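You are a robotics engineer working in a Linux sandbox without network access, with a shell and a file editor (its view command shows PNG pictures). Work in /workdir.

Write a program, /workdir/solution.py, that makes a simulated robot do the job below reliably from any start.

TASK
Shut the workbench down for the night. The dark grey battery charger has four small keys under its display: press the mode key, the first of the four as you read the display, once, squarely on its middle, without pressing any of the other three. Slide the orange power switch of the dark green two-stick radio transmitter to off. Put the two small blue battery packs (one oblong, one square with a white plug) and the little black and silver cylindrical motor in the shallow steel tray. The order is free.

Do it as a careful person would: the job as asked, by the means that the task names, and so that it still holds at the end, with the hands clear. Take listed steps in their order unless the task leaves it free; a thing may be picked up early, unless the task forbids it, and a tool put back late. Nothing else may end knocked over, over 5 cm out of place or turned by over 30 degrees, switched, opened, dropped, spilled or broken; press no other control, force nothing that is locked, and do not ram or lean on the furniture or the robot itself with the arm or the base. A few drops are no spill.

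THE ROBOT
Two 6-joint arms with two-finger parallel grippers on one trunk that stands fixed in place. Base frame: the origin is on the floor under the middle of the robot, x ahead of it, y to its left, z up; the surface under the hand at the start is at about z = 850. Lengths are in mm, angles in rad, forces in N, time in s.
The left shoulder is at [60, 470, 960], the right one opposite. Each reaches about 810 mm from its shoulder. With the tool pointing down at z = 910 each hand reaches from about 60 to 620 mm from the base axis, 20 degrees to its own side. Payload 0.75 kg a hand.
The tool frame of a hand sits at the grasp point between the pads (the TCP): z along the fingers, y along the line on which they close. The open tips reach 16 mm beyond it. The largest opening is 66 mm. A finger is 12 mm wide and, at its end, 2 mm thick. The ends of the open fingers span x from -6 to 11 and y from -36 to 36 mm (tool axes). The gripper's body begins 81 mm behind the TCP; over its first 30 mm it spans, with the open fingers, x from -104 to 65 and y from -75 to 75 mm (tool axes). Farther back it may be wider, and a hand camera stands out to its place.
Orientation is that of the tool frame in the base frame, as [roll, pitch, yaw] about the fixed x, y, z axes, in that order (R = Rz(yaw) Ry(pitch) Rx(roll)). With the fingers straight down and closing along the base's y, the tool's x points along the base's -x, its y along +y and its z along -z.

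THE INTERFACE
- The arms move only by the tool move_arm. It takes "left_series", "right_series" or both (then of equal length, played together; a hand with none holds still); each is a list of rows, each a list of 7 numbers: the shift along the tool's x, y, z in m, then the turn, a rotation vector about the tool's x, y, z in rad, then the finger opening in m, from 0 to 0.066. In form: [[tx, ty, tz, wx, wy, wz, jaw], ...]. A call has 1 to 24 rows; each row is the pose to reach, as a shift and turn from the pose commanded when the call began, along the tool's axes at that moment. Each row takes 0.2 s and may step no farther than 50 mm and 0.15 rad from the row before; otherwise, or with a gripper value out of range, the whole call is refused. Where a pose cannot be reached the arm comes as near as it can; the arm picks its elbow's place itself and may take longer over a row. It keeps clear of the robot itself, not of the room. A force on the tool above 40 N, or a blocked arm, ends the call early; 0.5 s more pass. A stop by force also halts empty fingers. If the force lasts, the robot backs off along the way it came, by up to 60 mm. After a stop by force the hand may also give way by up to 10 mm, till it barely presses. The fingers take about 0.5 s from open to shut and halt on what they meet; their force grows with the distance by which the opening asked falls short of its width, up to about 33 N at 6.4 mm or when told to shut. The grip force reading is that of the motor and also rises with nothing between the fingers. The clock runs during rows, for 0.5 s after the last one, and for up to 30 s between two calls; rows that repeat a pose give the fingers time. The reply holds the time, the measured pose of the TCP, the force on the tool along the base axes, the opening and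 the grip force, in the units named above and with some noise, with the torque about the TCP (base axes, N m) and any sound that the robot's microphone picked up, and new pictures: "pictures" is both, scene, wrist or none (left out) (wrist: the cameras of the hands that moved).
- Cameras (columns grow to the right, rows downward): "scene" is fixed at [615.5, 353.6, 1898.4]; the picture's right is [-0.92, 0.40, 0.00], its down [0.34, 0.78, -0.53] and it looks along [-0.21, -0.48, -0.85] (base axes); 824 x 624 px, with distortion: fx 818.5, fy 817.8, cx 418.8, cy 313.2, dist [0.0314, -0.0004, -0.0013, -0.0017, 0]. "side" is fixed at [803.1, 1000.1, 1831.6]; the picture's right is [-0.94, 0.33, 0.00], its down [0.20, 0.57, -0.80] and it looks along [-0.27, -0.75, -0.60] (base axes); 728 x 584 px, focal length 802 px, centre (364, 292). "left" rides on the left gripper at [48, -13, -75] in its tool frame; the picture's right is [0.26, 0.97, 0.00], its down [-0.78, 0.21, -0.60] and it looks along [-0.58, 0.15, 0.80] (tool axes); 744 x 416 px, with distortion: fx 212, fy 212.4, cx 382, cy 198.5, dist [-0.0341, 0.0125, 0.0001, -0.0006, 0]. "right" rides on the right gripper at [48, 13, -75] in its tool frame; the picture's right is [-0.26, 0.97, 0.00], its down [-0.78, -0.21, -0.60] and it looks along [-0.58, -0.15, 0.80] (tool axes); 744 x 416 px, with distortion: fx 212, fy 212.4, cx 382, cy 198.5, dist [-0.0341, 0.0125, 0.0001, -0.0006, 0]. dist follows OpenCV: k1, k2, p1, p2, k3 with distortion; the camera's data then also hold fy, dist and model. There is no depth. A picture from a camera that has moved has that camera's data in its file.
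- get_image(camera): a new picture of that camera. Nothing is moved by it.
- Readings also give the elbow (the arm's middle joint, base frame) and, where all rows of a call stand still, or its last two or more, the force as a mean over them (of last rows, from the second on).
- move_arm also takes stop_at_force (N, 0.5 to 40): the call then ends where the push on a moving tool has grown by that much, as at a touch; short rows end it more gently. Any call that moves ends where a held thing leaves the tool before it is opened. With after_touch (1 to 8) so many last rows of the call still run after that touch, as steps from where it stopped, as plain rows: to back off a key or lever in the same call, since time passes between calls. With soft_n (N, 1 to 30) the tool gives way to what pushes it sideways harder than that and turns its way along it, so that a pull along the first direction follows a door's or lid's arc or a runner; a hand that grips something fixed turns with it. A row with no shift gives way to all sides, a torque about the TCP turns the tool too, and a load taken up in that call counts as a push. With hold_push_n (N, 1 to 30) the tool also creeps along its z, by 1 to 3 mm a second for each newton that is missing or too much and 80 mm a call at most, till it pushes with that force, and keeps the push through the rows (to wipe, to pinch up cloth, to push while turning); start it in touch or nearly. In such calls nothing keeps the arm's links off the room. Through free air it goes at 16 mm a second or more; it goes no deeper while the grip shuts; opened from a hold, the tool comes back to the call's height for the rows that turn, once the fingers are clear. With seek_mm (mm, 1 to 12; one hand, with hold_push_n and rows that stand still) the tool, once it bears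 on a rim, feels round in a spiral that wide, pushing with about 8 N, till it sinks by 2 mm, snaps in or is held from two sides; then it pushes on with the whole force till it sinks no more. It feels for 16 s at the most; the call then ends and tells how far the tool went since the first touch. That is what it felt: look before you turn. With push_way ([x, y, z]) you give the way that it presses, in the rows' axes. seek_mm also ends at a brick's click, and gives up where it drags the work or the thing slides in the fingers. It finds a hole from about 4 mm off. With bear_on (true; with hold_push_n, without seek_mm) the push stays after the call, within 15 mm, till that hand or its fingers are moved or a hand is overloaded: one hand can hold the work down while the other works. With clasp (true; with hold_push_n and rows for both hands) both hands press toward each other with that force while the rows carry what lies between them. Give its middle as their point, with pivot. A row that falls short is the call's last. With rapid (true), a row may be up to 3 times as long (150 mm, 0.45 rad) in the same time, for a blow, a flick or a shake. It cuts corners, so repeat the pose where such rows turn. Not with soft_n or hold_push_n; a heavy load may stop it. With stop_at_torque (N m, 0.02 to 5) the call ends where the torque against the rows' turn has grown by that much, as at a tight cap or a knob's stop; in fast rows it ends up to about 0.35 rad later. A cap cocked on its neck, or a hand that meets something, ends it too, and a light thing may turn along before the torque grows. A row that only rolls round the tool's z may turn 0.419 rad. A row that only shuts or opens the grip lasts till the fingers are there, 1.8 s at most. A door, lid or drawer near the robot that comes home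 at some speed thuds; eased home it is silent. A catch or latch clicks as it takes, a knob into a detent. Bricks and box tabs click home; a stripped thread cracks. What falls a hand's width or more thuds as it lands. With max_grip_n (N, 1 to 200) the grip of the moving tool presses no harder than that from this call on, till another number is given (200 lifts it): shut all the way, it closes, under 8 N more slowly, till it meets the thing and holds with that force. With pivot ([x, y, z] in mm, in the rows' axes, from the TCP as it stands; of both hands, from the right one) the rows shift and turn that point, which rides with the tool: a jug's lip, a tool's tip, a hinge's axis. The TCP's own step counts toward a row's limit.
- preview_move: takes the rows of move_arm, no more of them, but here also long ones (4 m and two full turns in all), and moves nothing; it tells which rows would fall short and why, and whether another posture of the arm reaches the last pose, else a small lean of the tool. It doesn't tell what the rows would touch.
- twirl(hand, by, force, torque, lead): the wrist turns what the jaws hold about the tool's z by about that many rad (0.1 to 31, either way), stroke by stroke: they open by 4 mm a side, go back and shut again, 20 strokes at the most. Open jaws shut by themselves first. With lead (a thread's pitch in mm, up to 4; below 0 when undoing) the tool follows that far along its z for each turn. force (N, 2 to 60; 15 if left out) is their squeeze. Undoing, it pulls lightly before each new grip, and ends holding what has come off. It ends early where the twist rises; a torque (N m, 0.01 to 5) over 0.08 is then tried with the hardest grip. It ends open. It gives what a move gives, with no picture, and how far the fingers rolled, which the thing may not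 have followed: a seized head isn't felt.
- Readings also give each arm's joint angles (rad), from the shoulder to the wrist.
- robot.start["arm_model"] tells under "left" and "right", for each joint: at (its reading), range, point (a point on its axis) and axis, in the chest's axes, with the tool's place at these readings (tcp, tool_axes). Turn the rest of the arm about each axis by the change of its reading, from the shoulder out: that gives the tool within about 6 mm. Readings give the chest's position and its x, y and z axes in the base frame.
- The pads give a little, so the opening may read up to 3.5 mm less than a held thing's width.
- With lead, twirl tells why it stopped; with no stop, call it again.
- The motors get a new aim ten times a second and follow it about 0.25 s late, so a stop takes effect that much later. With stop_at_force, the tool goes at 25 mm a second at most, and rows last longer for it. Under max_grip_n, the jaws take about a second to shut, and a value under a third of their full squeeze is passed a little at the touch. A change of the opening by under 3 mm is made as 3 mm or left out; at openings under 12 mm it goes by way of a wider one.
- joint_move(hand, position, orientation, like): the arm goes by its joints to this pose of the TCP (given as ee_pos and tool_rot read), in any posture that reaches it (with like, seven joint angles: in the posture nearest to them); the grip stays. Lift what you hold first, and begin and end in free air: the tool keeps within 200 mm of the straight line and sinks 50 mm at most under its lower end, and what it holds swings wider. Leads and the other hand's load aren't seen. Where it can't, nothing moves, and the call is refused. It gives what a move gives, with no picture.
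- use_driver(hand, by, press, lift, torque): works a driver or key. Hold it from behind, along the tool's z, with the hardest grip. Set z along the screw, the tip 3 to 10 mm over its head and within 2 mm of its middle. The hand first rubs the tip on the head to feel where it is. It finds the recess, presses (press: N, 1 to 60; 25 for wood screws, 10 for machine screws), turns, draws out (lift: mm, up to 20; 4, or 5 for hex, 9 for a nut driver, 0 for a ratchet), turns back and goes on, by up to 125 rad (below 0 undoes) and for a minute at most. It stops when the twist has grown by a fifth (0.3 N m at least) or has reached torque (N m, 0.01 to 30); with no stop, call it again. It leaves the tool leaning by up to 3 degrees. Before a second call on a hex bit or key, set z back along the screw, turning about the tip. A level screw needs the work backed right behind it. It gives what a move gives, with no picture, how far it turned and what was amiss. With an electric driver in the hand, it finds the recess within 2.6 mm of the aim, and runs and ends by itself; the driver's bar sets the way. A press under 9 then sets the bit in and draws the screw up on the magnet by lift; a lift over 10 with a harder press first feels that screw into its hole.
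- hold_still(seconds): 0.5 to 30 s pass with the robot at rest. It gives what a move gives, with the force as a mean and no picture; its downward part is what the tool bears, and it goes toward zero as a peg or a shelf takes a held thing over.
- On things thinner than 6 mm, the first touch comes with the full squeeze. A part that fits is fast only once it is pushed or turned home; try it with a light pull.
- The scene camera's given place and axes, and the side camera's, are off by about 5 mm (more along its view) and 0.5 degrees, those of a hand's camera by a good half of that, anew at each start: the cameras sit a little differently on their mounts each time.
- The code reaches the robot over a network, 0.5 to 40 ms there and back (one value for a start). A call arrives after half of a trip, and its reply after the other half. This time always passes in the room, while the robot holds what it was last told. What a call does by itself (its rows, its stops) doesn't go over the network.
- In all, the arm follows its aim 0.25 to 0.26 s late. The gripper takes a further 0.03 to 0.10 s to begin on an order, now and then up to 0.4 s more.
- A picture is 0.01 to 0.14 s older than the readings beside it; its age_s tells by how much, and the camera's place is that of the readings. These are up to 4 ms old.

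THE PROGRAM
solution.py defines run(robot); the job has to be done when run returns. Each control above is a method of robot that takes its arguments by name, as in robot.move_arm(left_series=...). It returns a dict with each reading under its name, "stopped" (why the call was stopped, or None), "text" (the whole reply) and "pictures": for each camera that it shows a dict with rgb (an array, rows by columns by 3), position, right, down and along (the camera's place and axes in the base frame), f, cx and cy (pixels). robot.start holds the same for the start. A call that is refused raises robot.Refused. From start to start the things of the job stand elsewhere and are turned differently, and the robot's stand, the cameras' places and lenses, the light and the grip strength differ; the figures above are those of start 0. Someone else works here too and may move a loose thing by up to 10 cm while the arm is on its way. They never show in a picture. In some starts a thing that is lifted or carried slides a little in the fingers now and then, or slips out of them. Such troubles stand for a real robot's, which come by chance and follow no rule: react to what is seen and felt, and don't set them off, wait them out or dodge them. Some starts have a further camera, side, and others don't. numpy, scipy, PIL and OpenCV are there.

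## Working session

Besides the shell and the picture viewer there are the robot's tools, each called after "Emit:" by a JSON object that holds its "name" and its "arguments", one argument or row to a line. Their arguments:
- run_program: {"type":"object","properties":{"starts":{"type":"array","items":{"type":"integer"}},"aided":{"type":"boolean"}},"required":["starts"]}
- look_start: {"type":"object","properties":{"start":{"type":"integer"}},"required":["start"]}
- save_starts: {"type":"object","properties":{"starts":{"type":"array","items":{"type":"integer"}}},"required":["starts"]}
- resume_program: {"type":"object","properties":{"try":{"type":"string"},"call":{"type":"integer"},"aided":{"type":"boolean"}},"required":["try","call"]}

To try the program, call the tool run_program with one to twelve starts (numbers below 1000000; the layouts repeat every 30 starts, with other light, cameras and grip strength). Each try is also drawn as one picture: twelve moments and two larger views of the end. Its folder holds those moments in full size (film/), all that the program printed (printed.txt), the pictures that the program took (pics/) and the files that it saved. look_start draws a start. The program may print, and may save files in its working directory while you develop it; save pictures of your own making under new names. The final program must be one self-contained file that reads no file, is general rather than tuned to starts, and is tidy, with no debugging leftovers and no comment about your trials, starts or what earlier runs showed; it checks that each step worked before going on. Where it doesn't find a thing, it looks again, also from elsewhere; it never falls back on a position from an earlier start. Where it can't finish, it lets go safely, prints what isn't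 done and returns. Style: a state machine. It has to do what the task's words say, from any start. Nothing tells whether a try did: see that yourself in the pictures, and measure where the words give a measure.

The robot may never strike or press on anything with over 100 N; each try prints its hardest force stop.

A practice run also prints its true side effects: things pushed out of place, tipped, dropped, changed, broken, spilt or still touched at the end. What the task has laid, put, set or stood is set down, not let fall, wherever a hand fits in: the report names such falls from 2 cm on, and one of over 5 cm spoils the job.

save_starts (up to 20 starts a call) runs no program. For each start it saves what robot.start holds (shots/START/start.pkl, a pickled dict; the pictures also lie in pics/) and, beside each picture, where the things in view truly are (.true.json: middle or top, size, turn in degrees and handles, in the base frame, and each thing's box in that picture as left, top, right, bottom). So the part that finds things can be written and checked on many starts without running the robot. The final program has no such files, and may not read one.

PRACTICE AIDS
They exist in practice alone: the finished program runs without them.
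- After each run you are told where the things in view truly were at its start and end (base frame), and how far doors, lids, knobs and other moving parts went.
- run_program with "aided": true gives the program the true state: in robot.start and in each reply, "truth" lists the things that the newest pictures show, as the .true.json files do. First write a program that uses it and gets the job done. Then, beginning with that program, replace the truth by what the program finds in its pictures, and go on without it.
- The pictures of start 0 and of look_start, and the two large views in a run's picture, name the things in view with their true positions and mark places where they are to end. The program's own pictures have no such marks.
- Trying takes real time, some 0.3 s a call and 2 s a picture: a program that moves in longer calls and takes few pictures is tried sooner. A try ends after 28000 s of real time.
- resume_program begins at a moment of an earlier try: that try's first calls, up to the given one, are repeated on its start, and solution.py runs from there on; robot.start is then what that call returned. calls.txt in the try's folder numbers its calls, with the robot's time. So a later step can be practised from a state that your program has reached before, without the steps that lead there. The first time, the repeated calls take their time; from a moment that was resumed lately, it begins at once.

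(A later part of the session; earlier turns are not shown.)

Emit:
{"name": "run_program", "arguments": {
  "starts": [60,63,64,68,69,78,81,85]
}}

```text
start 60: the program ran to its end; ended at 334 s after 100 calls; force stops 0; side effects: none; picture: runs/066_start60/film.png
truly, at the start (base frame, mm): charger mode key middle [759.0, -212.0, 883.0], slid to -0.0 (shut 0.0, open 1.0); radio power switch middle [406.0, 71.0, 892.0], slid to 10.0 (shut 0.0, open 10.0); flat battery pack middle [332.0, -319.0, 856.0], turned 83.0 degrees; steel parts tray top [420.0, -159.0, 852.0], turned -90.0 degrees; small battery pack middle [398.0, -51.0, 855.0], turned -146.0 degrees; brushless motor middle [403.0, -307.0, 858.0], turned 85.0 degrees; charger minus key middle [761.0, -230.0, 883.0], slid to -0.0 (shut 0.0, open 1.0); charger plus key middle [764.0, -248.0, 883.0], slid to -0.0 (shut 0.0, open 1.0); charger start key middle [766.0, -265.0, 883.0], slid to -0.0 (shut 0.0, open 1.0); steering tie rod middle [566.0, -332.0, 957.0], turned to -0.0 degrees (shut 0.0, open 30.0); front right wheel middle [581.0, -280.0, 966.0], turned to -0.0 degrees (shut 0.0, open 360.0); right steering knuckle middle [581.0, -290.0, 963.0], turned to 0.0 degrees (shut 0.0, open 28.0); steel parts tray middle [420.0, -159.0, 860.0], turned -90.0 degrees; front left wheel middle [581.0, -382.0, 938.0], turned to -0.0 degrees (shut 0.0, open 360.0); cream pack balance plug middle [656.0, -276.0, 988.0], turned -35.0 degrees; balance wire middle [660.0, -293.0, 996.0]
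truly, at the end (base frame, mm): charger mode key middle [759.0, -212.0, 883.0], slid to -0.0 (shut 0.0, open 1.0); radio power switch middle [395.0, 71.0, 892.0], slid to -0.0 (shut 0.0, open 10.0); flat battery pack middle [408.0, -182.0, 858.0], turned 83.0 degrees; steel parts tray top [420.0, -159.0, 852.0], turned -90.0 degrees; small battery pack middle [418.0, -122.0, 857.0], turned -161.0 degrees; brushless motor middle [439.0, -153.0, 860.0], turned 100.0 degrees; charger minus key middle [761.0, -230.0, 883.0], slid to -0.0 (shut 0.0, open 1.0); charger plus key middle [764.0, -248.0, 883.0], slid to -0.0 (shut 0.0, open 1.0); charger start key middle [766.0, -265.0, 883.0], slid to -0.0 (shut 0.0, open 1.0); front left wheel middle [581.0, -382.0, 938.0], turned to -0.0 degrees (shut 0.0, open 360.0); steering tie rod middle [566.0, -332.0, 957.0], turned to -0.0 degrees (shut 0.0, open 30.0)
truly, parts that move: charger mode key slides from 0 (shut) to 1 (open) mm: -0 at the start, -0 to 1.2 on the way, -0 at the end; radio power switch slides from 0 (shut) to 10 (open) mm: 10 at the start, -0 to 10 on the way, -0 at the end; charger minus key slides from 0 (shut) to 1 (open) mm: -0 at the start, -0 to -0 on the way, -0 at the end; charger plus key slides from 0 (shut) to 1 (open) mm: -0 at the start, -0 to -0 on the way, -0 at the end; charger start key slides from 0 (shut) to 1 (open) mm: -0 at the start, -0 to -0 on the way, -0 at the end; steering tie rod turns from 0 (shut) to 30 (open) degrees: -0 at the start, -0 to -0 on the way, -0 at the end; front right wheel turns from 0 (shut) to 360 (open) degrees: -0 at the start, -0 to -0 on the way, -0 at the end; right steering knuckle turns from 0 (shut) to 28 (open) degrees: 0 at the start, 0 to 0 on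 the way, 0 at the end
[66] in tray obl 0.87 squ 0.80 mot 0.65
[67] knob [-28.5   0.3]
[84] knob [-38.3   0.2]
[93] panel [ 760.4 -221.8  883.6] 8 0.33
[93] aim [-0.2  0.6 15.8] [ 50 -31  46 -95  74 -56]
[94] heard: click
[94] press [ 1.8 -0.5 -0.9]
[99] in tray obl 0.88 squ 0.80 mot 0.65
[100] The workbench is shut down.
[100] cpu 141

start 63: the program ran to its end; ended at 467 s after 149 calls; force stops 0; side effects: none; picture: runs/066_start63/film.png
truly, at the start (base frame, mm): charger mode key middle [759.0, -262.0, 883.0], slid to -0.0 (shut 0.0, open 1.0); radio power switch middle [476.0, 180.0, 892.0], slid to 10.0 (shut 0.0, open 10.0); flat battery pack middle [261.0, -43.0, 856.0], turned -80.0 degrees; steel parts tray top [490.0, -50.0, 852.0], turned -90.0 degrees; small battery pack middle [330.0, 117.0, 855.0], turned -65.0 degrees; brushless motor middle [345.0, -118.0, 858.0], turned 15.0 degrees; charger minus key middle [761.0, -280.0, 883.0], slid to -0.0 (shut 0.0, open 1.0); charger plus key middle [764.0, -298.0, 883.0], slid to -0.0 (shut 0.0, open 1.0); charger start key middle [766.0, -315.0, 883.0], slid to -0.0 (shut 0.0, open 1.0); steering stick middle [504.0, 134.0, 913.0], turned to 0.0 degrees (shut 0.0, open 25.0); throttle stick middle [504.0, 226.0, 913.0], turned to -0.0 degrees (shut 0.0, open 25.0); radio transmitter middle [504.0, 180.0, 869.0], turned -90.0 degrees; steel parts tray middle [490.0, -50.0, 860.0], turned -90.0 degrees; front left wheel middle [581.0, -432.0, 938.0], turned to -0.0 degrees (shut 0.0, open 360.0); left steering knuckle middle [581.0, -422.0, 941.0], turned to 0.0 degrees (shut 0.0, open 28.0); steering tie rod middle [566.0, -382.0, 957.0], turned to -0.0 degrees (shut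 0.0, open 30.0)
truly, at the end (base frame, mm): charger mode key middle [759.0, -262.0, 883.0], slid to -0.0 (shut 0.0, open 1.0); radio power switch middle [464.0, 180.0, 892.0], slid to -0.0 (shut 0.0, open 10.0); flat battery pack middle [491.0, -80.0, 858.0], turned -95.0 degrees; steel parts tray top [490.0, -50.0, 852.0], turned -90.0 degrees; small battery pack middle [496.0, -27.0, 857.0], turned -36.0 degrees; brushless motor middle [473.0, -45.0, 860.0], turned 16.0 degrees; charger minus key middle [761.0, -280.0, 883.0], slid to -0.0 (shut 0.0, open 1.0); charger plus key middle [764.0, -298.0, 883.0], slid to -0.0 (shut 0.0, open 1.0); charger start key middle [766.0, -315.0, 883.0], slid to -0.0 (shut 0.0, open 1.0); front left wheel middle [581.0, -432.0, 938.0], turned to -0.0 degrees (shut 0.0, open 360.0); steering tie rod middle [566.0, -382.0, 957.0], turned to -0.0 degrees (shut 0.0, open 30.0); right steering knuckle middle [581.0, -340.0, 963.0], turned to 0.0 degrees (shut 0.0, open 28.0); motor lead middle [593.0, -487.0, 856.0], turned -90.0 degrees; front right wheel middle [581.0, -330.0, 966.0], turned to -0.0 degrees (shut 0.0, open 360.0)
truly, parts that move: charger mode key slides from 0 (shut) to 1 (open) mm: -0 at the start, -0 to 1.2 on the way, -0 at the end; radio power switch slides from 0 (shut) to 10 (open) mm: 10 at the start, -0 to 10 on the way, -0 at the end; charger minus key slides from 0 (shut) to 1 (open) mm: -0 at the start, -0 to -0 on the way, -0 at the end; charger plus key slides from 0 (shut) to 1 (open) mm: -0 at the start, -0 to -0 on the way, -0 at the end; charger start key slides from 0 (shut) to 1 (open) mm: -0 at the start, -0 to -0 on the way, -0 at the end; steering stick turns from 0 (shut) to 25 (open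) degrees: 0 at the start, 0 to 0 on the way, 0 at the end; throttle stick turns from 0 (shut) to 25 (open) degrees: -0 at the start, -0 to -0 on the way, 0 at the end; front left wheel turns from 0 (shut) to 360 (open) degrees: -0 at the start, -0 to -0 on the way, -0 at the end
[84] moved motor
[84] motor: it is no longer where it was
[103] in tray squ 0.81 mot 0.61 obl 0.90
[108] knob [-28.5   0.3]
[122] knob [-38.2  -0.4]
[135] panel [ 758.  -276.9  881.7] 7 0.34
[137] aim [-0.2 -0.4 13.5] [ 44 -38  58 -97  77 -49]
[138] heard: click
[138] press [ 1.1 -0.8 -0.8]
[145] in tray squ 0.82 mot 0.58 obl 0.89
[149] The workbench is shut down.
[149] cpu 143

start 64: the program ran to its end; ended at 342 s after 103 calls; force stops 0; side effects: none; picture: runs/066_start64/film.png
truly, at the start (base frame, mm): charger mode key middle [758.0, -262.0, 883.0], slid to -0.0 (shut 0.0, open 1.0); radio power switch middle [406.0, 15.0, 892.0], slid to 10.0 (shut 0.0, open 10.0); flat battery pack middle [374.0, -360.0, 856.0], turned 31.0 degrees; steel parts tray top [420.0, -215.0, 852.0], turned -90.0 degrees; small battery pack middle [248.0, -228.0, 855.0], turned -160.0 degrees; brushless motor middle [342.0, -420.0, 858.0], turned -147.0 degrees; charger minus key middle [761.0, -280.0, 883.0], slid to -0.0 (shut 0.0, open 1.0); charger plus key middle [764.0, -298.0, 883.0], slid to -0.0 (shut 0.0, open 1.0); charger start key middle [766.0, -316.0, 883.0], slid to -0.0 (shut 0.0, open 1.0); steering tie rod middle [566.0, -383.0, 957.0], turned to -0.0 degrees (shut 0.0, open 30.0); front right wheel middle [581.0, -330.0, 966.0], turned to -0.0 degrees (shut 0.0, open 360.0); left steering knuckle middle [581.0, -422.0, 941.0], turned to 0.0 degrees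 (shut 0.0, open 28.0); steel parts tray middle [420.0, -215.0, 860.0], turned -90.0 degrees; front left wheel middle [581.0, -432.0, 938.0], turned to -0.0 degrees (shut 0.0, open 360.0); cream pack balance plug middle [656.0, -326.0, 988.0], turned -35.0 degrees; battery strap middle [675.0, -318.0, 1003.0], turned to 180.0 degrees (shut 0.0, open 180.0)
truly, at the end (base frame, mm): charger mode key middle [758.0, -262.0, 883.0], slid to -0.0 (shut 0.0, open 1.0); radio power switch middle [393.0, 15.0, 892.0], slid to -0.0 (shut 0.0, open 10.0); flat battery pack middle [424.0, -181.0, 858.0], turned 31.0 degrees; steel parts tray top [420.0, -215.0, 852.0], turned -90.0 degrees; small battery pack middle [427.0, -246.0, 857.0], turned -175.0 degrees; brushless motor middle [402.0, -215.0, 860.0], turned -86.0 degrees; charger minus key middle [761.0, -280.0, 883.0], slid to -0.0 (shut 0.0, open 1.0); charger plus key middle [764.0, -298.0, 883.0], slid to -0.0 (shut 0.0, open 1.0); charger start key middle [766.0, -316.0, 883.0], slid to -0.0 (shut 0.0, open 1.0); front left wheel middle [581.0, -432.0, 938.0], turned to -0.0 degrees (shut 0.0, open 360.0); steering tie rod middle [566.0, -383.0, 957.0], turned to -0.0 degrees (shut 0.0, open 30.0); charge lead socket middle [594.0, -534.0, 857.0], turned 49.0 degrees; motor lead middle [592.0, -487.0, 856.0], turned -90.0 degrees; right steering knuckle middle [581.0, -341.0, 963.0], turned to 0.0 degrees (shut 0.0, open 28.0); front right wheel middle [581.0, -330.0, 966.0], turned to -0.0 degrees (shut 0.0, open 360.0)
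truly, parts that move: charger mode key slides from 0 (shut) to 1 (open) mm: -0 at the start, -0 to 1.2 on the way, -0 at the end; radio power switch slides from 0 (shut) to 10 (open) mm: 10 at the start, -0 to 10 on the way, -0 at the end; charger minus key slides from 0 (shut) to 1 (open) mm: -0 at the start, -0 to -0 on the way, -0 at the end; charger plus key slides from 0 (shut) to 1 (open) mm: -0 at the start, -0 to -0 on the way, -0 at the end; charger start key slides from 0 (shut) to 1 (open) mm: -0 at the start, -0 to -0 on the way, -0 at the end; steering tie rod turns from 0 (shut) to 30 (open) degrees: -0 at the start, -0 to -0 on the way, -0 at the end; front right wheel turns from 0 (shut) to 360 (open) degrees: -0 at the start, -0 to -0 on the way, -0 at the end; left steering knuckle turns from 0 (shut) to 28 (open) degrees: 0 at the start, 0 to 0 on the way, 0 at the end
[64] in tray mot 0.61 squ 0.78 obl 0.88
[67] knob [-28.2  -0.2]
[87] knob [-38.   -0.1]
[96] panel [ 760.  -267.6  882.7] 9 0.20
[96] aim [ 1.   0.2 15.2] [ 44 -38  58 -97  73 -50]
[97] heard: click
[97] press [ 3.2 -1.1 -2. ]
[102] in tray mot 0.59 squ 0.78 obl 0.86
[103] The workbench is shut down.
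[103] cpu 143

start 68: the program ran to its end; ended at 349 s after 102 calls; force stops 0; side effects: none; picture: runs/066_start68/film.png
truly, at the start (base frame, mm): charger mode key middle [759.0, -212.0, 883.0], slid to -0.0 (shut 0.0, open 1.0); radio power switch middle [406.0, 134.0, 892.0], slid to 10.0 (shut 0.0, open 10.0); flat battery pack middle [285.0, -158.0, 856.0], turned -100.0 degrees; steel parts tray top [420.0, -96.0, 852.0], turned -90.0 degrees; small battery pack middle [284.0, -25.0, 855.0], turned 4.0 degrees; brushless motor middle [281.0, -285.0, 858.0], turned -119.0 degrees; charger minus key middle [761.0, -230.0, 883.0], slid to -0.0 (shut 0.0, open 1.0); charger plus key middle [764.0, -248.0, 883.0], slid to -0.0 (shut 0.0, open 1.0); charger start key middle [766.0, -265.0, 883.0], slid to -0.0 (shut 0.0, open 1.0); steering stick middle [434.0, 88.0, 913.0], turned to 0.0 degrees (shut 0.0, open 25.0); throttle stick middle [434.0, 180.0, 913.0], turned to -0.0 degrees (shut 0.0, open 25.0); radio transmitter middle [434.0, 134.0, 869.0], turned -90.0 degrees; front right wheel middle [581.0, -280.0, 966.0], turned to -0.0 degrees (shut 0.0, open 360.0); steering tie rod middle [566.0, -332.0, 957.0], turned to -0.0 degrees (shut 0.0, open 30.0); steel parts tray middle [420.0, -96.0, 860.0], turned -90.0 degrees; left steering knuckle middle [581.0, -372.0, 941.0], turned to 0.0 degrees (shut 0.0, open 28.0)
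truly, at the end (base frame, mm): charger mode key middle [759.0, -212.0, 883.0], slid to -0.0 (shut 0.0, open 1.0); radio power switch middle [393.0, 134.0, 892.0], slid to 0.1 (shut 0.0, open 10.0); flat battery pack middle [420.0, -121.0, 858.0], turned -99.0 degrees; steel parts tray top [420.0, -96.0, 852.0], turned -90.0 degrees; small battery pack middle [415.0, -65.0, 857.0], turned 6.0 degrees; brushless motor middle [436.0, -88.0, 860.0], turned -161.0 degrees; charger minus key middle [761.0, -230.0, 883.0], slid to -0.0 (shut 0.0, open 1.0); charger plus key middle [764.0, -248.0, 883.0], slid to -0.0 (shut 0.0, open 1.0); charger start key middle [766.0, -265.0, 883.0], slid to -0.0 (shut 0.0, open 1.0); front left wheel middle [581.0, -382.0, 938.0], turned to -0.0 degrees (shut 0.0, open 360.0); left steering knuckle middle [581.0, -372.0, 941.0], turned to 0.0 degrees (shut 0.0, open 28.0); steering tie rod middle [566.0, -332.0, 957.0], turned to -0.0 degrees (shut 0.0, open 30.0)
truly, parts that move: charger mode key slides from 0 (shut) to 1 (open) mm: -0 at the start, -0 to 1.2 on the way, -0 at the end; radio power switch slides from 0 (shut) to 10 (open) mm: 10 at the start, 0.1 to 10 on the way, 0.1 at the end; charger minus key slides from 0 (shut) to 1 (open) mm: -0 at the start, -0 to -0 on the way, -0 at the end; charger plus key slides from 0 (shut) to 1 (open) mm: -0 at the start, -0 to -0 on the way, -0 at the end; charger start key slides from 0 (shut) to 1 (open) mm: -0 at the start, -0 to -0 on the way, -0 at the end; steering stick turns from 0 (shut) to 25 (open) degrees: 0 at the start, 0 to 0 on the way, 0 at the end; throttle stick turns from 0 (shut) to 25 (open) degrees: -0 at the start, -0 to -0 on the way, 0 at the end; front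 right wheel turns from 0 (shut) to 360 (open) degrees: -0 at the start, -0 to -0 on the way, -0 at the end
[70] in tray squ 0.80 obl 0.89 mot 0.60
[73] knob [-29.   -0.1]
[81] knob [-38.5   0.1]
[94] panel [ 764.  -202.8  884.4] 9 0.37
[94] aim [-0.5  0.1 10.4] [ 51 -28  40 -90  71 -65]
[95] heard: click
[95] press [1.7 0.2 0.2]
[100] in tray squ 0.79 obl 0.89 mot 0.57
[102] The workbench is shut down.
[102] cpu 138

start 69: the program ran to its end; ended at 357 s after 101 calls; force stops 0; side effects: none; picture: runs/066_start69/film.png
truly, at the start (base frame, mm): charger mode key middle [759.0, -212.0, 883.0], slid to -0.0 (shut 0.0, open 1.0); radio power switch middle [406.0, 176.0, 892.0], slid to 10.0 (shut 0.0, open 10.0); flat battery pack middle [320.0, -51.0, 856.0], turned -176.0 degrees; steel parts tray top [420.0, -54.0, 852.0], turned -90.0 degrees; small battery pack middle [263.0, -54.0, 855.0], turned -57.0 degrees; brushless motor middle [465.0, -276.0, 858.0], turned -155.0 degrees; charger minus key middle [761.0, -230.0, 883.0], slid to -0.0 (shut 0.0, open 1.0); charger plus key middle [764.0, -248.0, 883.0], slid to -0.0 (shut 0.0, open 1.0); charger start key middle [766.0, -265.0, 883.0], slid to -0.0 (shut 0.0, open 1.0); steering stick middle [434.0, 130.0, 913.0], turned to 0.0 degrees (shut 0.0, open 25.0); throttle stick middle [434.0, 222.0, 913.0], turned to -0.0 degrees (shut 0.0, open 25.0); radio transmitter middle [434.0, 176.0, 869.0], turned -90.0 degrees; steel parts tray middle [420.0, -54.0, 860.0], turned -90.0 degrees; cleaning brush middle [580.0, 246.0, 867.0], turned -10.0 degrees
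truly, at the end (base frame, mm): charger mode key middle [759.0, -212.0, 883.0], slid to -0.0 (shut 0.0, open 1.0); radio power switch middle [393.0, 176.0, 892.0], slid to -0.0 (shut 0.0, open 10.0); flat battery pack middle [420.0, -86.0, 858.0], turned -130.0 degrees; steel parts tray top [420.0, -54.0, 852.0], turned -90.0 degrees; small battery pack middle [412.0, -24.0, 857.0], turned -161.0 degrees; brushless motor middle [431.0, -53.0, 860.0], turned -49.0 degrees; charger minus key middle [761.0, -230.0, 883.0], slid to -0.0 (shut 0.0, open 1.0); charger plus key middle [764.0, -248.0, 883.0], slid to -0.0 (shut 0.0, open 1.0); charger start key middle [766.0, -265.0, 883.0], slid to -0.0 (shut 0.0, open 1.0); front left wheel middle [581.0, -382.0, 938.0], turned to -0.0 degrees (shut 0.0, open 360.0); steering tie rod middle [566.0, -332.0, 957.0], turned to -0.0 degrees (shut 0.0, open 30.0); steering servo arm middle [573.0, -334.0, 962.0], turned to 0.0 degrees (shut 0.0, open 30.0); charge lead socket middle [594.0, -484.0, 857.0], turned 49.0 degrees
truly, parts that move: charger mode key slides from 0 (shut) to 1 (open) mm: -0 at the start, -0 to 1.2 on the way, -0 at the end; radio power switch slides from 0 (shut) to 10 (open) mm: 10 at the start, -0 to 10 on the way, -0 at the end; charger minus key slides from 0 (shut) to 1 (open) mm: -0 at the start, -0 to -0 on the way, -0 at the end; charger plus key slides from 0 (shut) to 1 (open) mm: -0 at the start, -0 to -0 on the way, -0 at the end; charger start key slides from 0 (shut) to 1 (open) mm: -0 at the start, -0 to -0 on the way, -0 at the end; steering stick turns from 0 (shut) to 25 (open) degrees: 0 at the start, 0 to 0 on the way, 0 at the end; throttle stick turns from 0 (shut) to 25 (open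) degrees: -0 at the start, -0 to -0 on the way, -0 at the end; front left wheel turns from 0 (shut) to 360 (open) degrees: -0 at the start, -0 to -0 on the way, -0 at the end
[71] in tray squ 0.81 mot 0.64 obl 0.87
[74] knob [-28.2   0. ]
[84] knob [-38.2   0.6]
[93] panel [ 759.  -212.8  880.6] 8 0.39
[93] aim [-0.5 -0.7 18.7] [ 51 -29  42 -94  77 -57]
[94] heard: click
[94] press [ 1.  -1.6 -0.8]
[99] in tray squ 0.82 mot 0.64 obl 0.88
[101] The workbench is shut down.
[101] cpu 153

start 78: the program did not end by itself; ended at 323 s after 98 calls; force stops 0; side effects: none; picture: runs/066_start78/film.png
truly, at the start (base frame, mm): charger mode key middle [808.0, -312.0, 883.0], slid to -0.0 (shut 0.0, open 1.0); radio power switch middle [456.0, 64.0, 892.0], slid to 10.0 (shut 0.0, open 10.0); flat battery pack middle [496.0, -271.0, 856.0], turned -15.0 degrees; steel parts tray top [470.0, -166.0, 852.0], turned -90.0 degrees; small battery pack middle [313.0, -83.0, 855.0], turned 179.0 degrees; brushless motor middle [368.0, -276.0, 858.0], turned -72.0 degrees; charger minus key middle [811.0, -330.0, 883.0], slid to -0.0 (shut 0.0, open 1.0); charger plus key middle [814.0, -348.0, 883.0], slid to -0.0 (shut 0.0, open 1.0); charger start key middle [816.0, -366.0, 883.0], slid to -0.0 (shut 0.0, open 1.0); throttle stick middle [484.0, 110.0, 913.0], turned to -0.0 degrees (shut 0.0, open 25.0); pickup body shell middle [740.0, 355.0, 888.0], turned -90.0 degrees
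truly, at the end (base frame, mm): charger mode key middle [808.0, -312.0, 883.0], slid to -0.0 (shut 0.0, open 1.0); radio power switch middle [442.0, 65.0, 892.0], slid to -0.0 (shut 0.0, open 10.0); flat battery pack middle [481.0, -136.0, 858.0], turned -91.0 degrees; steel parts tray top [470.0, -166.0, 852.0], turned -90.0 degrees; small battery pack middle [464.0, -196.0, 857.0], turned 179.0 degrees; brushless motor middle [451.0, -167.0, 860.0], turned -88.0 degrees; charger minus key middle [811.0, -330.0, 883.0], slid to -0.0 (shut 0.0, open 1.0); charger plus key middle [814.0, -348.0, 883.0], slid to -0.0 (shut 0.0, open 1.0); charger start key middle [816.0, -366.0, 883.0], slid to -0.0 (shut 0.0, open 1.0); battery charger middle [856.0, -332.0, 881.0], turned 154.0 degrees; rear right wheel middle [786.0, -380.0, 966.0], turned to -0.0 degrees (shut 0.0, open 360.0); crawler battery socket middle [732.0, -393.0, 948.0], turned 90.0 degrees; pack wire middle [879.0, -231.0, 884.0]; cream pack plug middle [740.0, -358.0, 1009.0], turned 96.0 degrees; pack wire middle [884.0, -229.0, 880.0]; three-pin crimp housing middle [884.0, -241.0, 856.0], turned 63.0 degrees
truly, parts that move: charger mode key slides from 0 (shut) to 1 (open) mm: -0 at the start, -0 to -0 on the way, -0 at the end; radio power switch slides from 0 (shut) to 10 (open) mm: 10 at the start, -0 to 10 on the way, -0 at the end; charger minus key slides from 0 (shut) to 1 (open) mm: -0 at the start, -0 to -0 on the way, -0 at the end; charger plus key slides from 0 (shut) to 1 (open) mm: -0 at the start, -0 to -0 on the way, -0 at the end; charger start key slides from 0 (shut) to 1 (open) mm: -0 at the start, -0 to -0 on the way, -0 at the end; throttle stick turns from 0 (shut) to 25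 (open) degrees: -0 at the start, -0 to -0 on the way, 0 at the end; steering tie rod turns from 0 (shut) to 30 (open) degrees: -0 at the start, -0 to -0 on the way, -0 at the end; front left wheel turns from 0 (shut) to 360 (open) degrees: -0 at the start, -0 to -0 on the way, -0 at the end
[66] in tray obl 0.87 mot 0.68 squ 0.81
[69] knob [-28.    0.4]
[86] knob [-37.7   0.1]

start 81: the program ran to its end; ended at 445 s after 136 calls; force stops 0; side effects: none; picture: runs/066_start81/film.png
truly, at the start (base frame, mm): charger mode key middle [759.0, -212.0, 883.0], slid to -0.0 (shut 0.0, open 1.0); radio power switch middle [498.0, 230.0, 892.0], slid to 10.0 (shut 0.0, open 10.0); flat battery pack middle [363.0, 24.0, 856.0], turned 5.0 degrees; steel parts tray top [512.0, 0.0, 852.0], turned -90.0 degrees; small battery pack middle [433.0, 54.0, 855.0], turned 123.0 degrees; brushless motor middle [488.0, -192.0, 858.0], turned 122.0 degrees; charger minus key middle [761.0, -230.0, 883.0], slid to -0.0 (shut 0.0, open 1.0); charger plus key middle [764.0, -248.0, 883.0], slid to -0.0 (shut 0.0, open 1.0); charger start key middle [766.0, -265.0, 883.0], slid to -0.0 (shut 0.0, open 1.0); steering stick middle [526.0, 184.0, 913.0], turned to 0.0 degrees (shut 0.0, open 25.0); radio transmitter middle [526.0, 230.0, 869.0], turned -90.0 degrees; throttle stick middle [526.0, 276.0, 913.0], turned to -0.0 degrees (shut 0.0, open 25.0); steel parts tray middle [512.0, 0.0, 860.0], turned -90.0 degrees; front left wheel middle [581.0, -382.0, 938.0], turned to -0.0 degrees (shut 0.0, open 360.0); charge lead socket middle [594.0, -484.0, 857.0], turned 49.0 degrees
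truly, at the end (base frame, mm): charger mode key middle [758.0, -212.0, 883.0], slid to -0.0 (shut 0.0, open 1.0); radio power switch middle [486.0, 230.0, 892.0], slid to -0.0 (shut 0.0, open 10.0); flat battery pack middle [527.0, -26.0, 858.0], turned -24.0 degrees; steel parts tray top [512.0, 0.0, 852.0], turned -90.0 degrees; small battery pack middle [506.0, 29.0, 857.0], turned 167.0 degrees; brushless motor middle [499.0, -5.0, 860.0], turned 119.0 degrees; charger minus key middle [761.0, -230.0, 883.0], slid to -0.0 (shut 0.0, open 1.0); charger plus key middle [764.0, -248.0, 883.0], slid to -0.0 (shut 0.0, open 1.0); charger start key middle [766.0, -265.0, 883.0], slid to -0.0 (shut 0.0, open 1.0); front left wheel middle [581.0, -382.0, 938.0], turned to -0.0 degrees (shut 0.0, open 360.0); steering tie rod middle [566.0, -332.0, 957.0], turned to -0.0 degrees (shut 0.0, open 30.0); charge lead socket middle [594.0, -484.0, 857.0], turned 49.0 degrees
truly, parts that move: charger mode key slides from 0 (shut) to 1 (open) mm: -0 at the start, -0 to 1.2 on the way, -0 at the end; radio power switch slides from 0 (shut) to 10 (open) mm: 10 at the start, -0 to 10 on the way, -0 at the end; charger minus key slides from 0 (shut) to 1 (open) mm: -0 at the start, -0 to -0 on the way, -0 at the end; charger plus key slides from 0 (shut) to 1 (open) mm: -0 at the start, -0 to -0 on the way, -0 at the end; charger start key slides from 0 (shut) to 1 (open) mm: -0 at the start, -0 to -0 on the way, -0 at the end; steering stick turns from 0 (shut) to 25 (open) degrees: 0 at the start, 0 to 0 on the way, -0 at the end; throttle stick turns from 0 (shut) to 25 (open) degrees: -0 at the start, -0 to -0 on the way, 0 at the end; front left wheel turns from 0 (shut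) to 360 (open) degrees: -0 at the start, -0 to -0 on the way, -0 at the end
[91] in tray squ 0.79 mot 0.64 obl 0.88
[95] knob [-28.5  -0.2]
[109] knob [-38.   -0.3]
[122] panel [ 761.6 -219.7  882.6] 8 0.35
[123] aim [-0.8 -0.3 12.8] [ 49 -33  51 -95  69 -56]
[125] heard: click
[125] press [ 2.1  0.3 -0.2]
[133] in tray squ 0.79 mot 0.64 obl 0.87
[136] The workbench is shut down.
[136] cpu 137

start 85: the program ran to its end; ended at 418 s after 123 calls; force stops 0; side effects: none; picture: runs/066_start85/film.png
truly, at the start (base frame, mm): charger mode key middle [759.0, -212.0, 883.0], slid to -0.0 (shut 0.0, open 1.0); radio power switch middle [406.0, 287.0, 892.0], slid to 10.0 (shut 0.0, open 10.0); flat battery pack middle [264.0, 76.0, 856.0], turned 46.0 degrees; steel parts tray top [420.0, 57.0, 852.0], turned -90.0 degrees; small battery pack middle [300.0, 200.0, 855.0], turned -150.0 degrees; brushless motor middle [518.0, -55.0, 858.0], turned 137.0 degrees; charger minus key middle [761.0, -230.0, 883.0], slid to -0.0 (shut 0.0, open 1.0); charger plus key middle [764.0, -248.0, 883.0], slid to -0.0 (shut 0.0, open 1.0); charger start key middle [766.0, -265.0, 883.0], slid to -0.0 (shut 0.0, open 1.0); steering stick middle [434.0, 241.0, 913.0], turned to 0.0 degrees (shut 0.0, open 25.0); throttle stick middle [434.0, 333.0, 913.0], turned to -0.0 degrees (shut 0.0, open 25.0); radio transmitter middle [434.0, 287.0, 869.0], turned -90.0 degrees; steel parts tray middle [420.0, 57.0, 860.0], turned -90.0 degrees; charge lead socket middle [594.0, -484.0, 857.0], turned 49.0 degrees; front left wheel middle [581.0, -382.0, 938.0], turned to -0.0 degrees (shut 0.0, open 360.0); bald tyre middle [550.0, -900.0, 861.0]
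truly, at the end (base frame, mm): charger mode key middle [759.0, -212.0, 883.0], slid to -0.0 (shut 0.0, open 1.0); radio power switch middle [393.0, 287.0, 892.0], slid to -0.0 (shut 0.0, open 10.0); flat battery pack middle [409.0, 87.0, 858.0], turned 92.0 degrees; steel parts tray top [420.0, 57.0, 852.0], turned -90.0 degrees; small battery pack middle [416.0, 26.0, 857.0], turned 165.0 degrees; brushless motor middle [438.0, 59.0, 860.0], turned 139.0 degrees; charger minus key middle [761.0, -230.0, 883.0], slid to -0.0 (shut 0.0, open 1.0); charger plus key middle [764.0, -248.0, 883.0], slid to -0.0 (shut 0.0, open 1.0); charger start key middle [766.0, -265.0, 883.0], slid to -0.0 (shut 0.0, open 1.0); throttle stick middle [430.0, 333.0, 913.0], turned to -0.0 degrees (shut 0.0, open 25.0); front left wheel middle [581.0, -382.0, 938.0], turned to -0.0 degrees (shut 0.0, open 360.0); left steering knuckle middle [581.0, -372.0, 941.0], turned to 0.0 degrees (shut 0.0, open 28.0); radio transmitter middle [430.0, 287.0, 869.0], turned -90.0 degrees; steering tie rod middle [566.0, -332.0, 957.0], turned to -0.0 degrees (shut 0.0, open 30.0); charge lead socket middle [594.0, -484.0, 857.0], turned 49.0 degrees
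truly, parts that move: charger mode key slides from 0 (shut) to 1 (open) mm: -0 at the start, -0 to 1.2 on the way, -0 at the end; radio power switch slides from 0 (shut) to 10 (open) mm: 10 at the start, -0 to 10 on the way, -0 at the end; charger minus key slides from 0 (shut) to 1 (open) mm: -0 at the start, -0 to -0 on the way, -0 at the end; charger plus key slides from 0 (shut) to 1 (open) mm: -0 at the start, -0 to -0 on the way, -0 at the end; charger start key slides from 0 (shut) to 1 (open) mm: -0 at the start, -0 to -0 on the way, -0 at the end; steering stick turns from 0 (shut) to 25 (open) degrees: 0 at the start, 0 to 0.1 on the way, 0.1 at the end; throttle stick turns from 0 (shut) to 25 (open) degrees: -0 at the start, -0 to -0 on the way, -0 at the end; front left wheel turns from 0 (shut) to 360 (open) degrees: -0 at the start, -0 to -0 on the way, -0 at the end
[36] moved square pack
[36] square pack: it is no longer where it was
[86] in tray obl 0.90 squ 0.76 mot 0.57
[90] knob [-28.8   0.2]
[99] knob [-38.5   0. ]
[108] panel [ 765.1 -214.7  883.9] 8 0.19
[111] aim [-0.8 -0.2  8. ] [ 50 -28  42 -91  72 -62]
[112] heard: click
[112] press [ 0.5 -0.6 -1. ]
[120] in tray obl 0.88 squ 0.76 mot 0.56
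[123] The workbench is shut down.
[123] cpu 142
```

```bash
cd /workdir; ls runs/066_start78; cat runs/066_start78/printed.txt | tail -30; tail -12 runs/066_start78/calls.txt | cut -c1-300; wc -l dev/p[1-6]_*.py dev/tail.py
```

```text
calls.txt
film
film.png
pics
printed.txt
solution.py
[66] in tray obl 0.87 mot 0.68 squ 0.81
[69] knob [-28.    0.4]
[86] knob [-37.7   0.1]
87 284.0 s move_arm
88 288.9 s move_arm
89 291.0 s move_arm
90 293.5 s move_arm
91 301.8 s move_arm
92 304.3 s move_arm
93 306.4 s move_arm
94 312.0 s move_arm
95 313.1 s move_arm
96 316.4 s move_arm
97 320.6 s move_arm
98 322.6 s move_arm
  137 dev/p1_geom.py
  314 dev/p2_cam.py
  278 dev/p3_arm.py
  241 dev/p4_find.py
  217 dev/p5_plan.py
  417 dev/p6_job.py
   51 dev/tail.py
 1655 total
```

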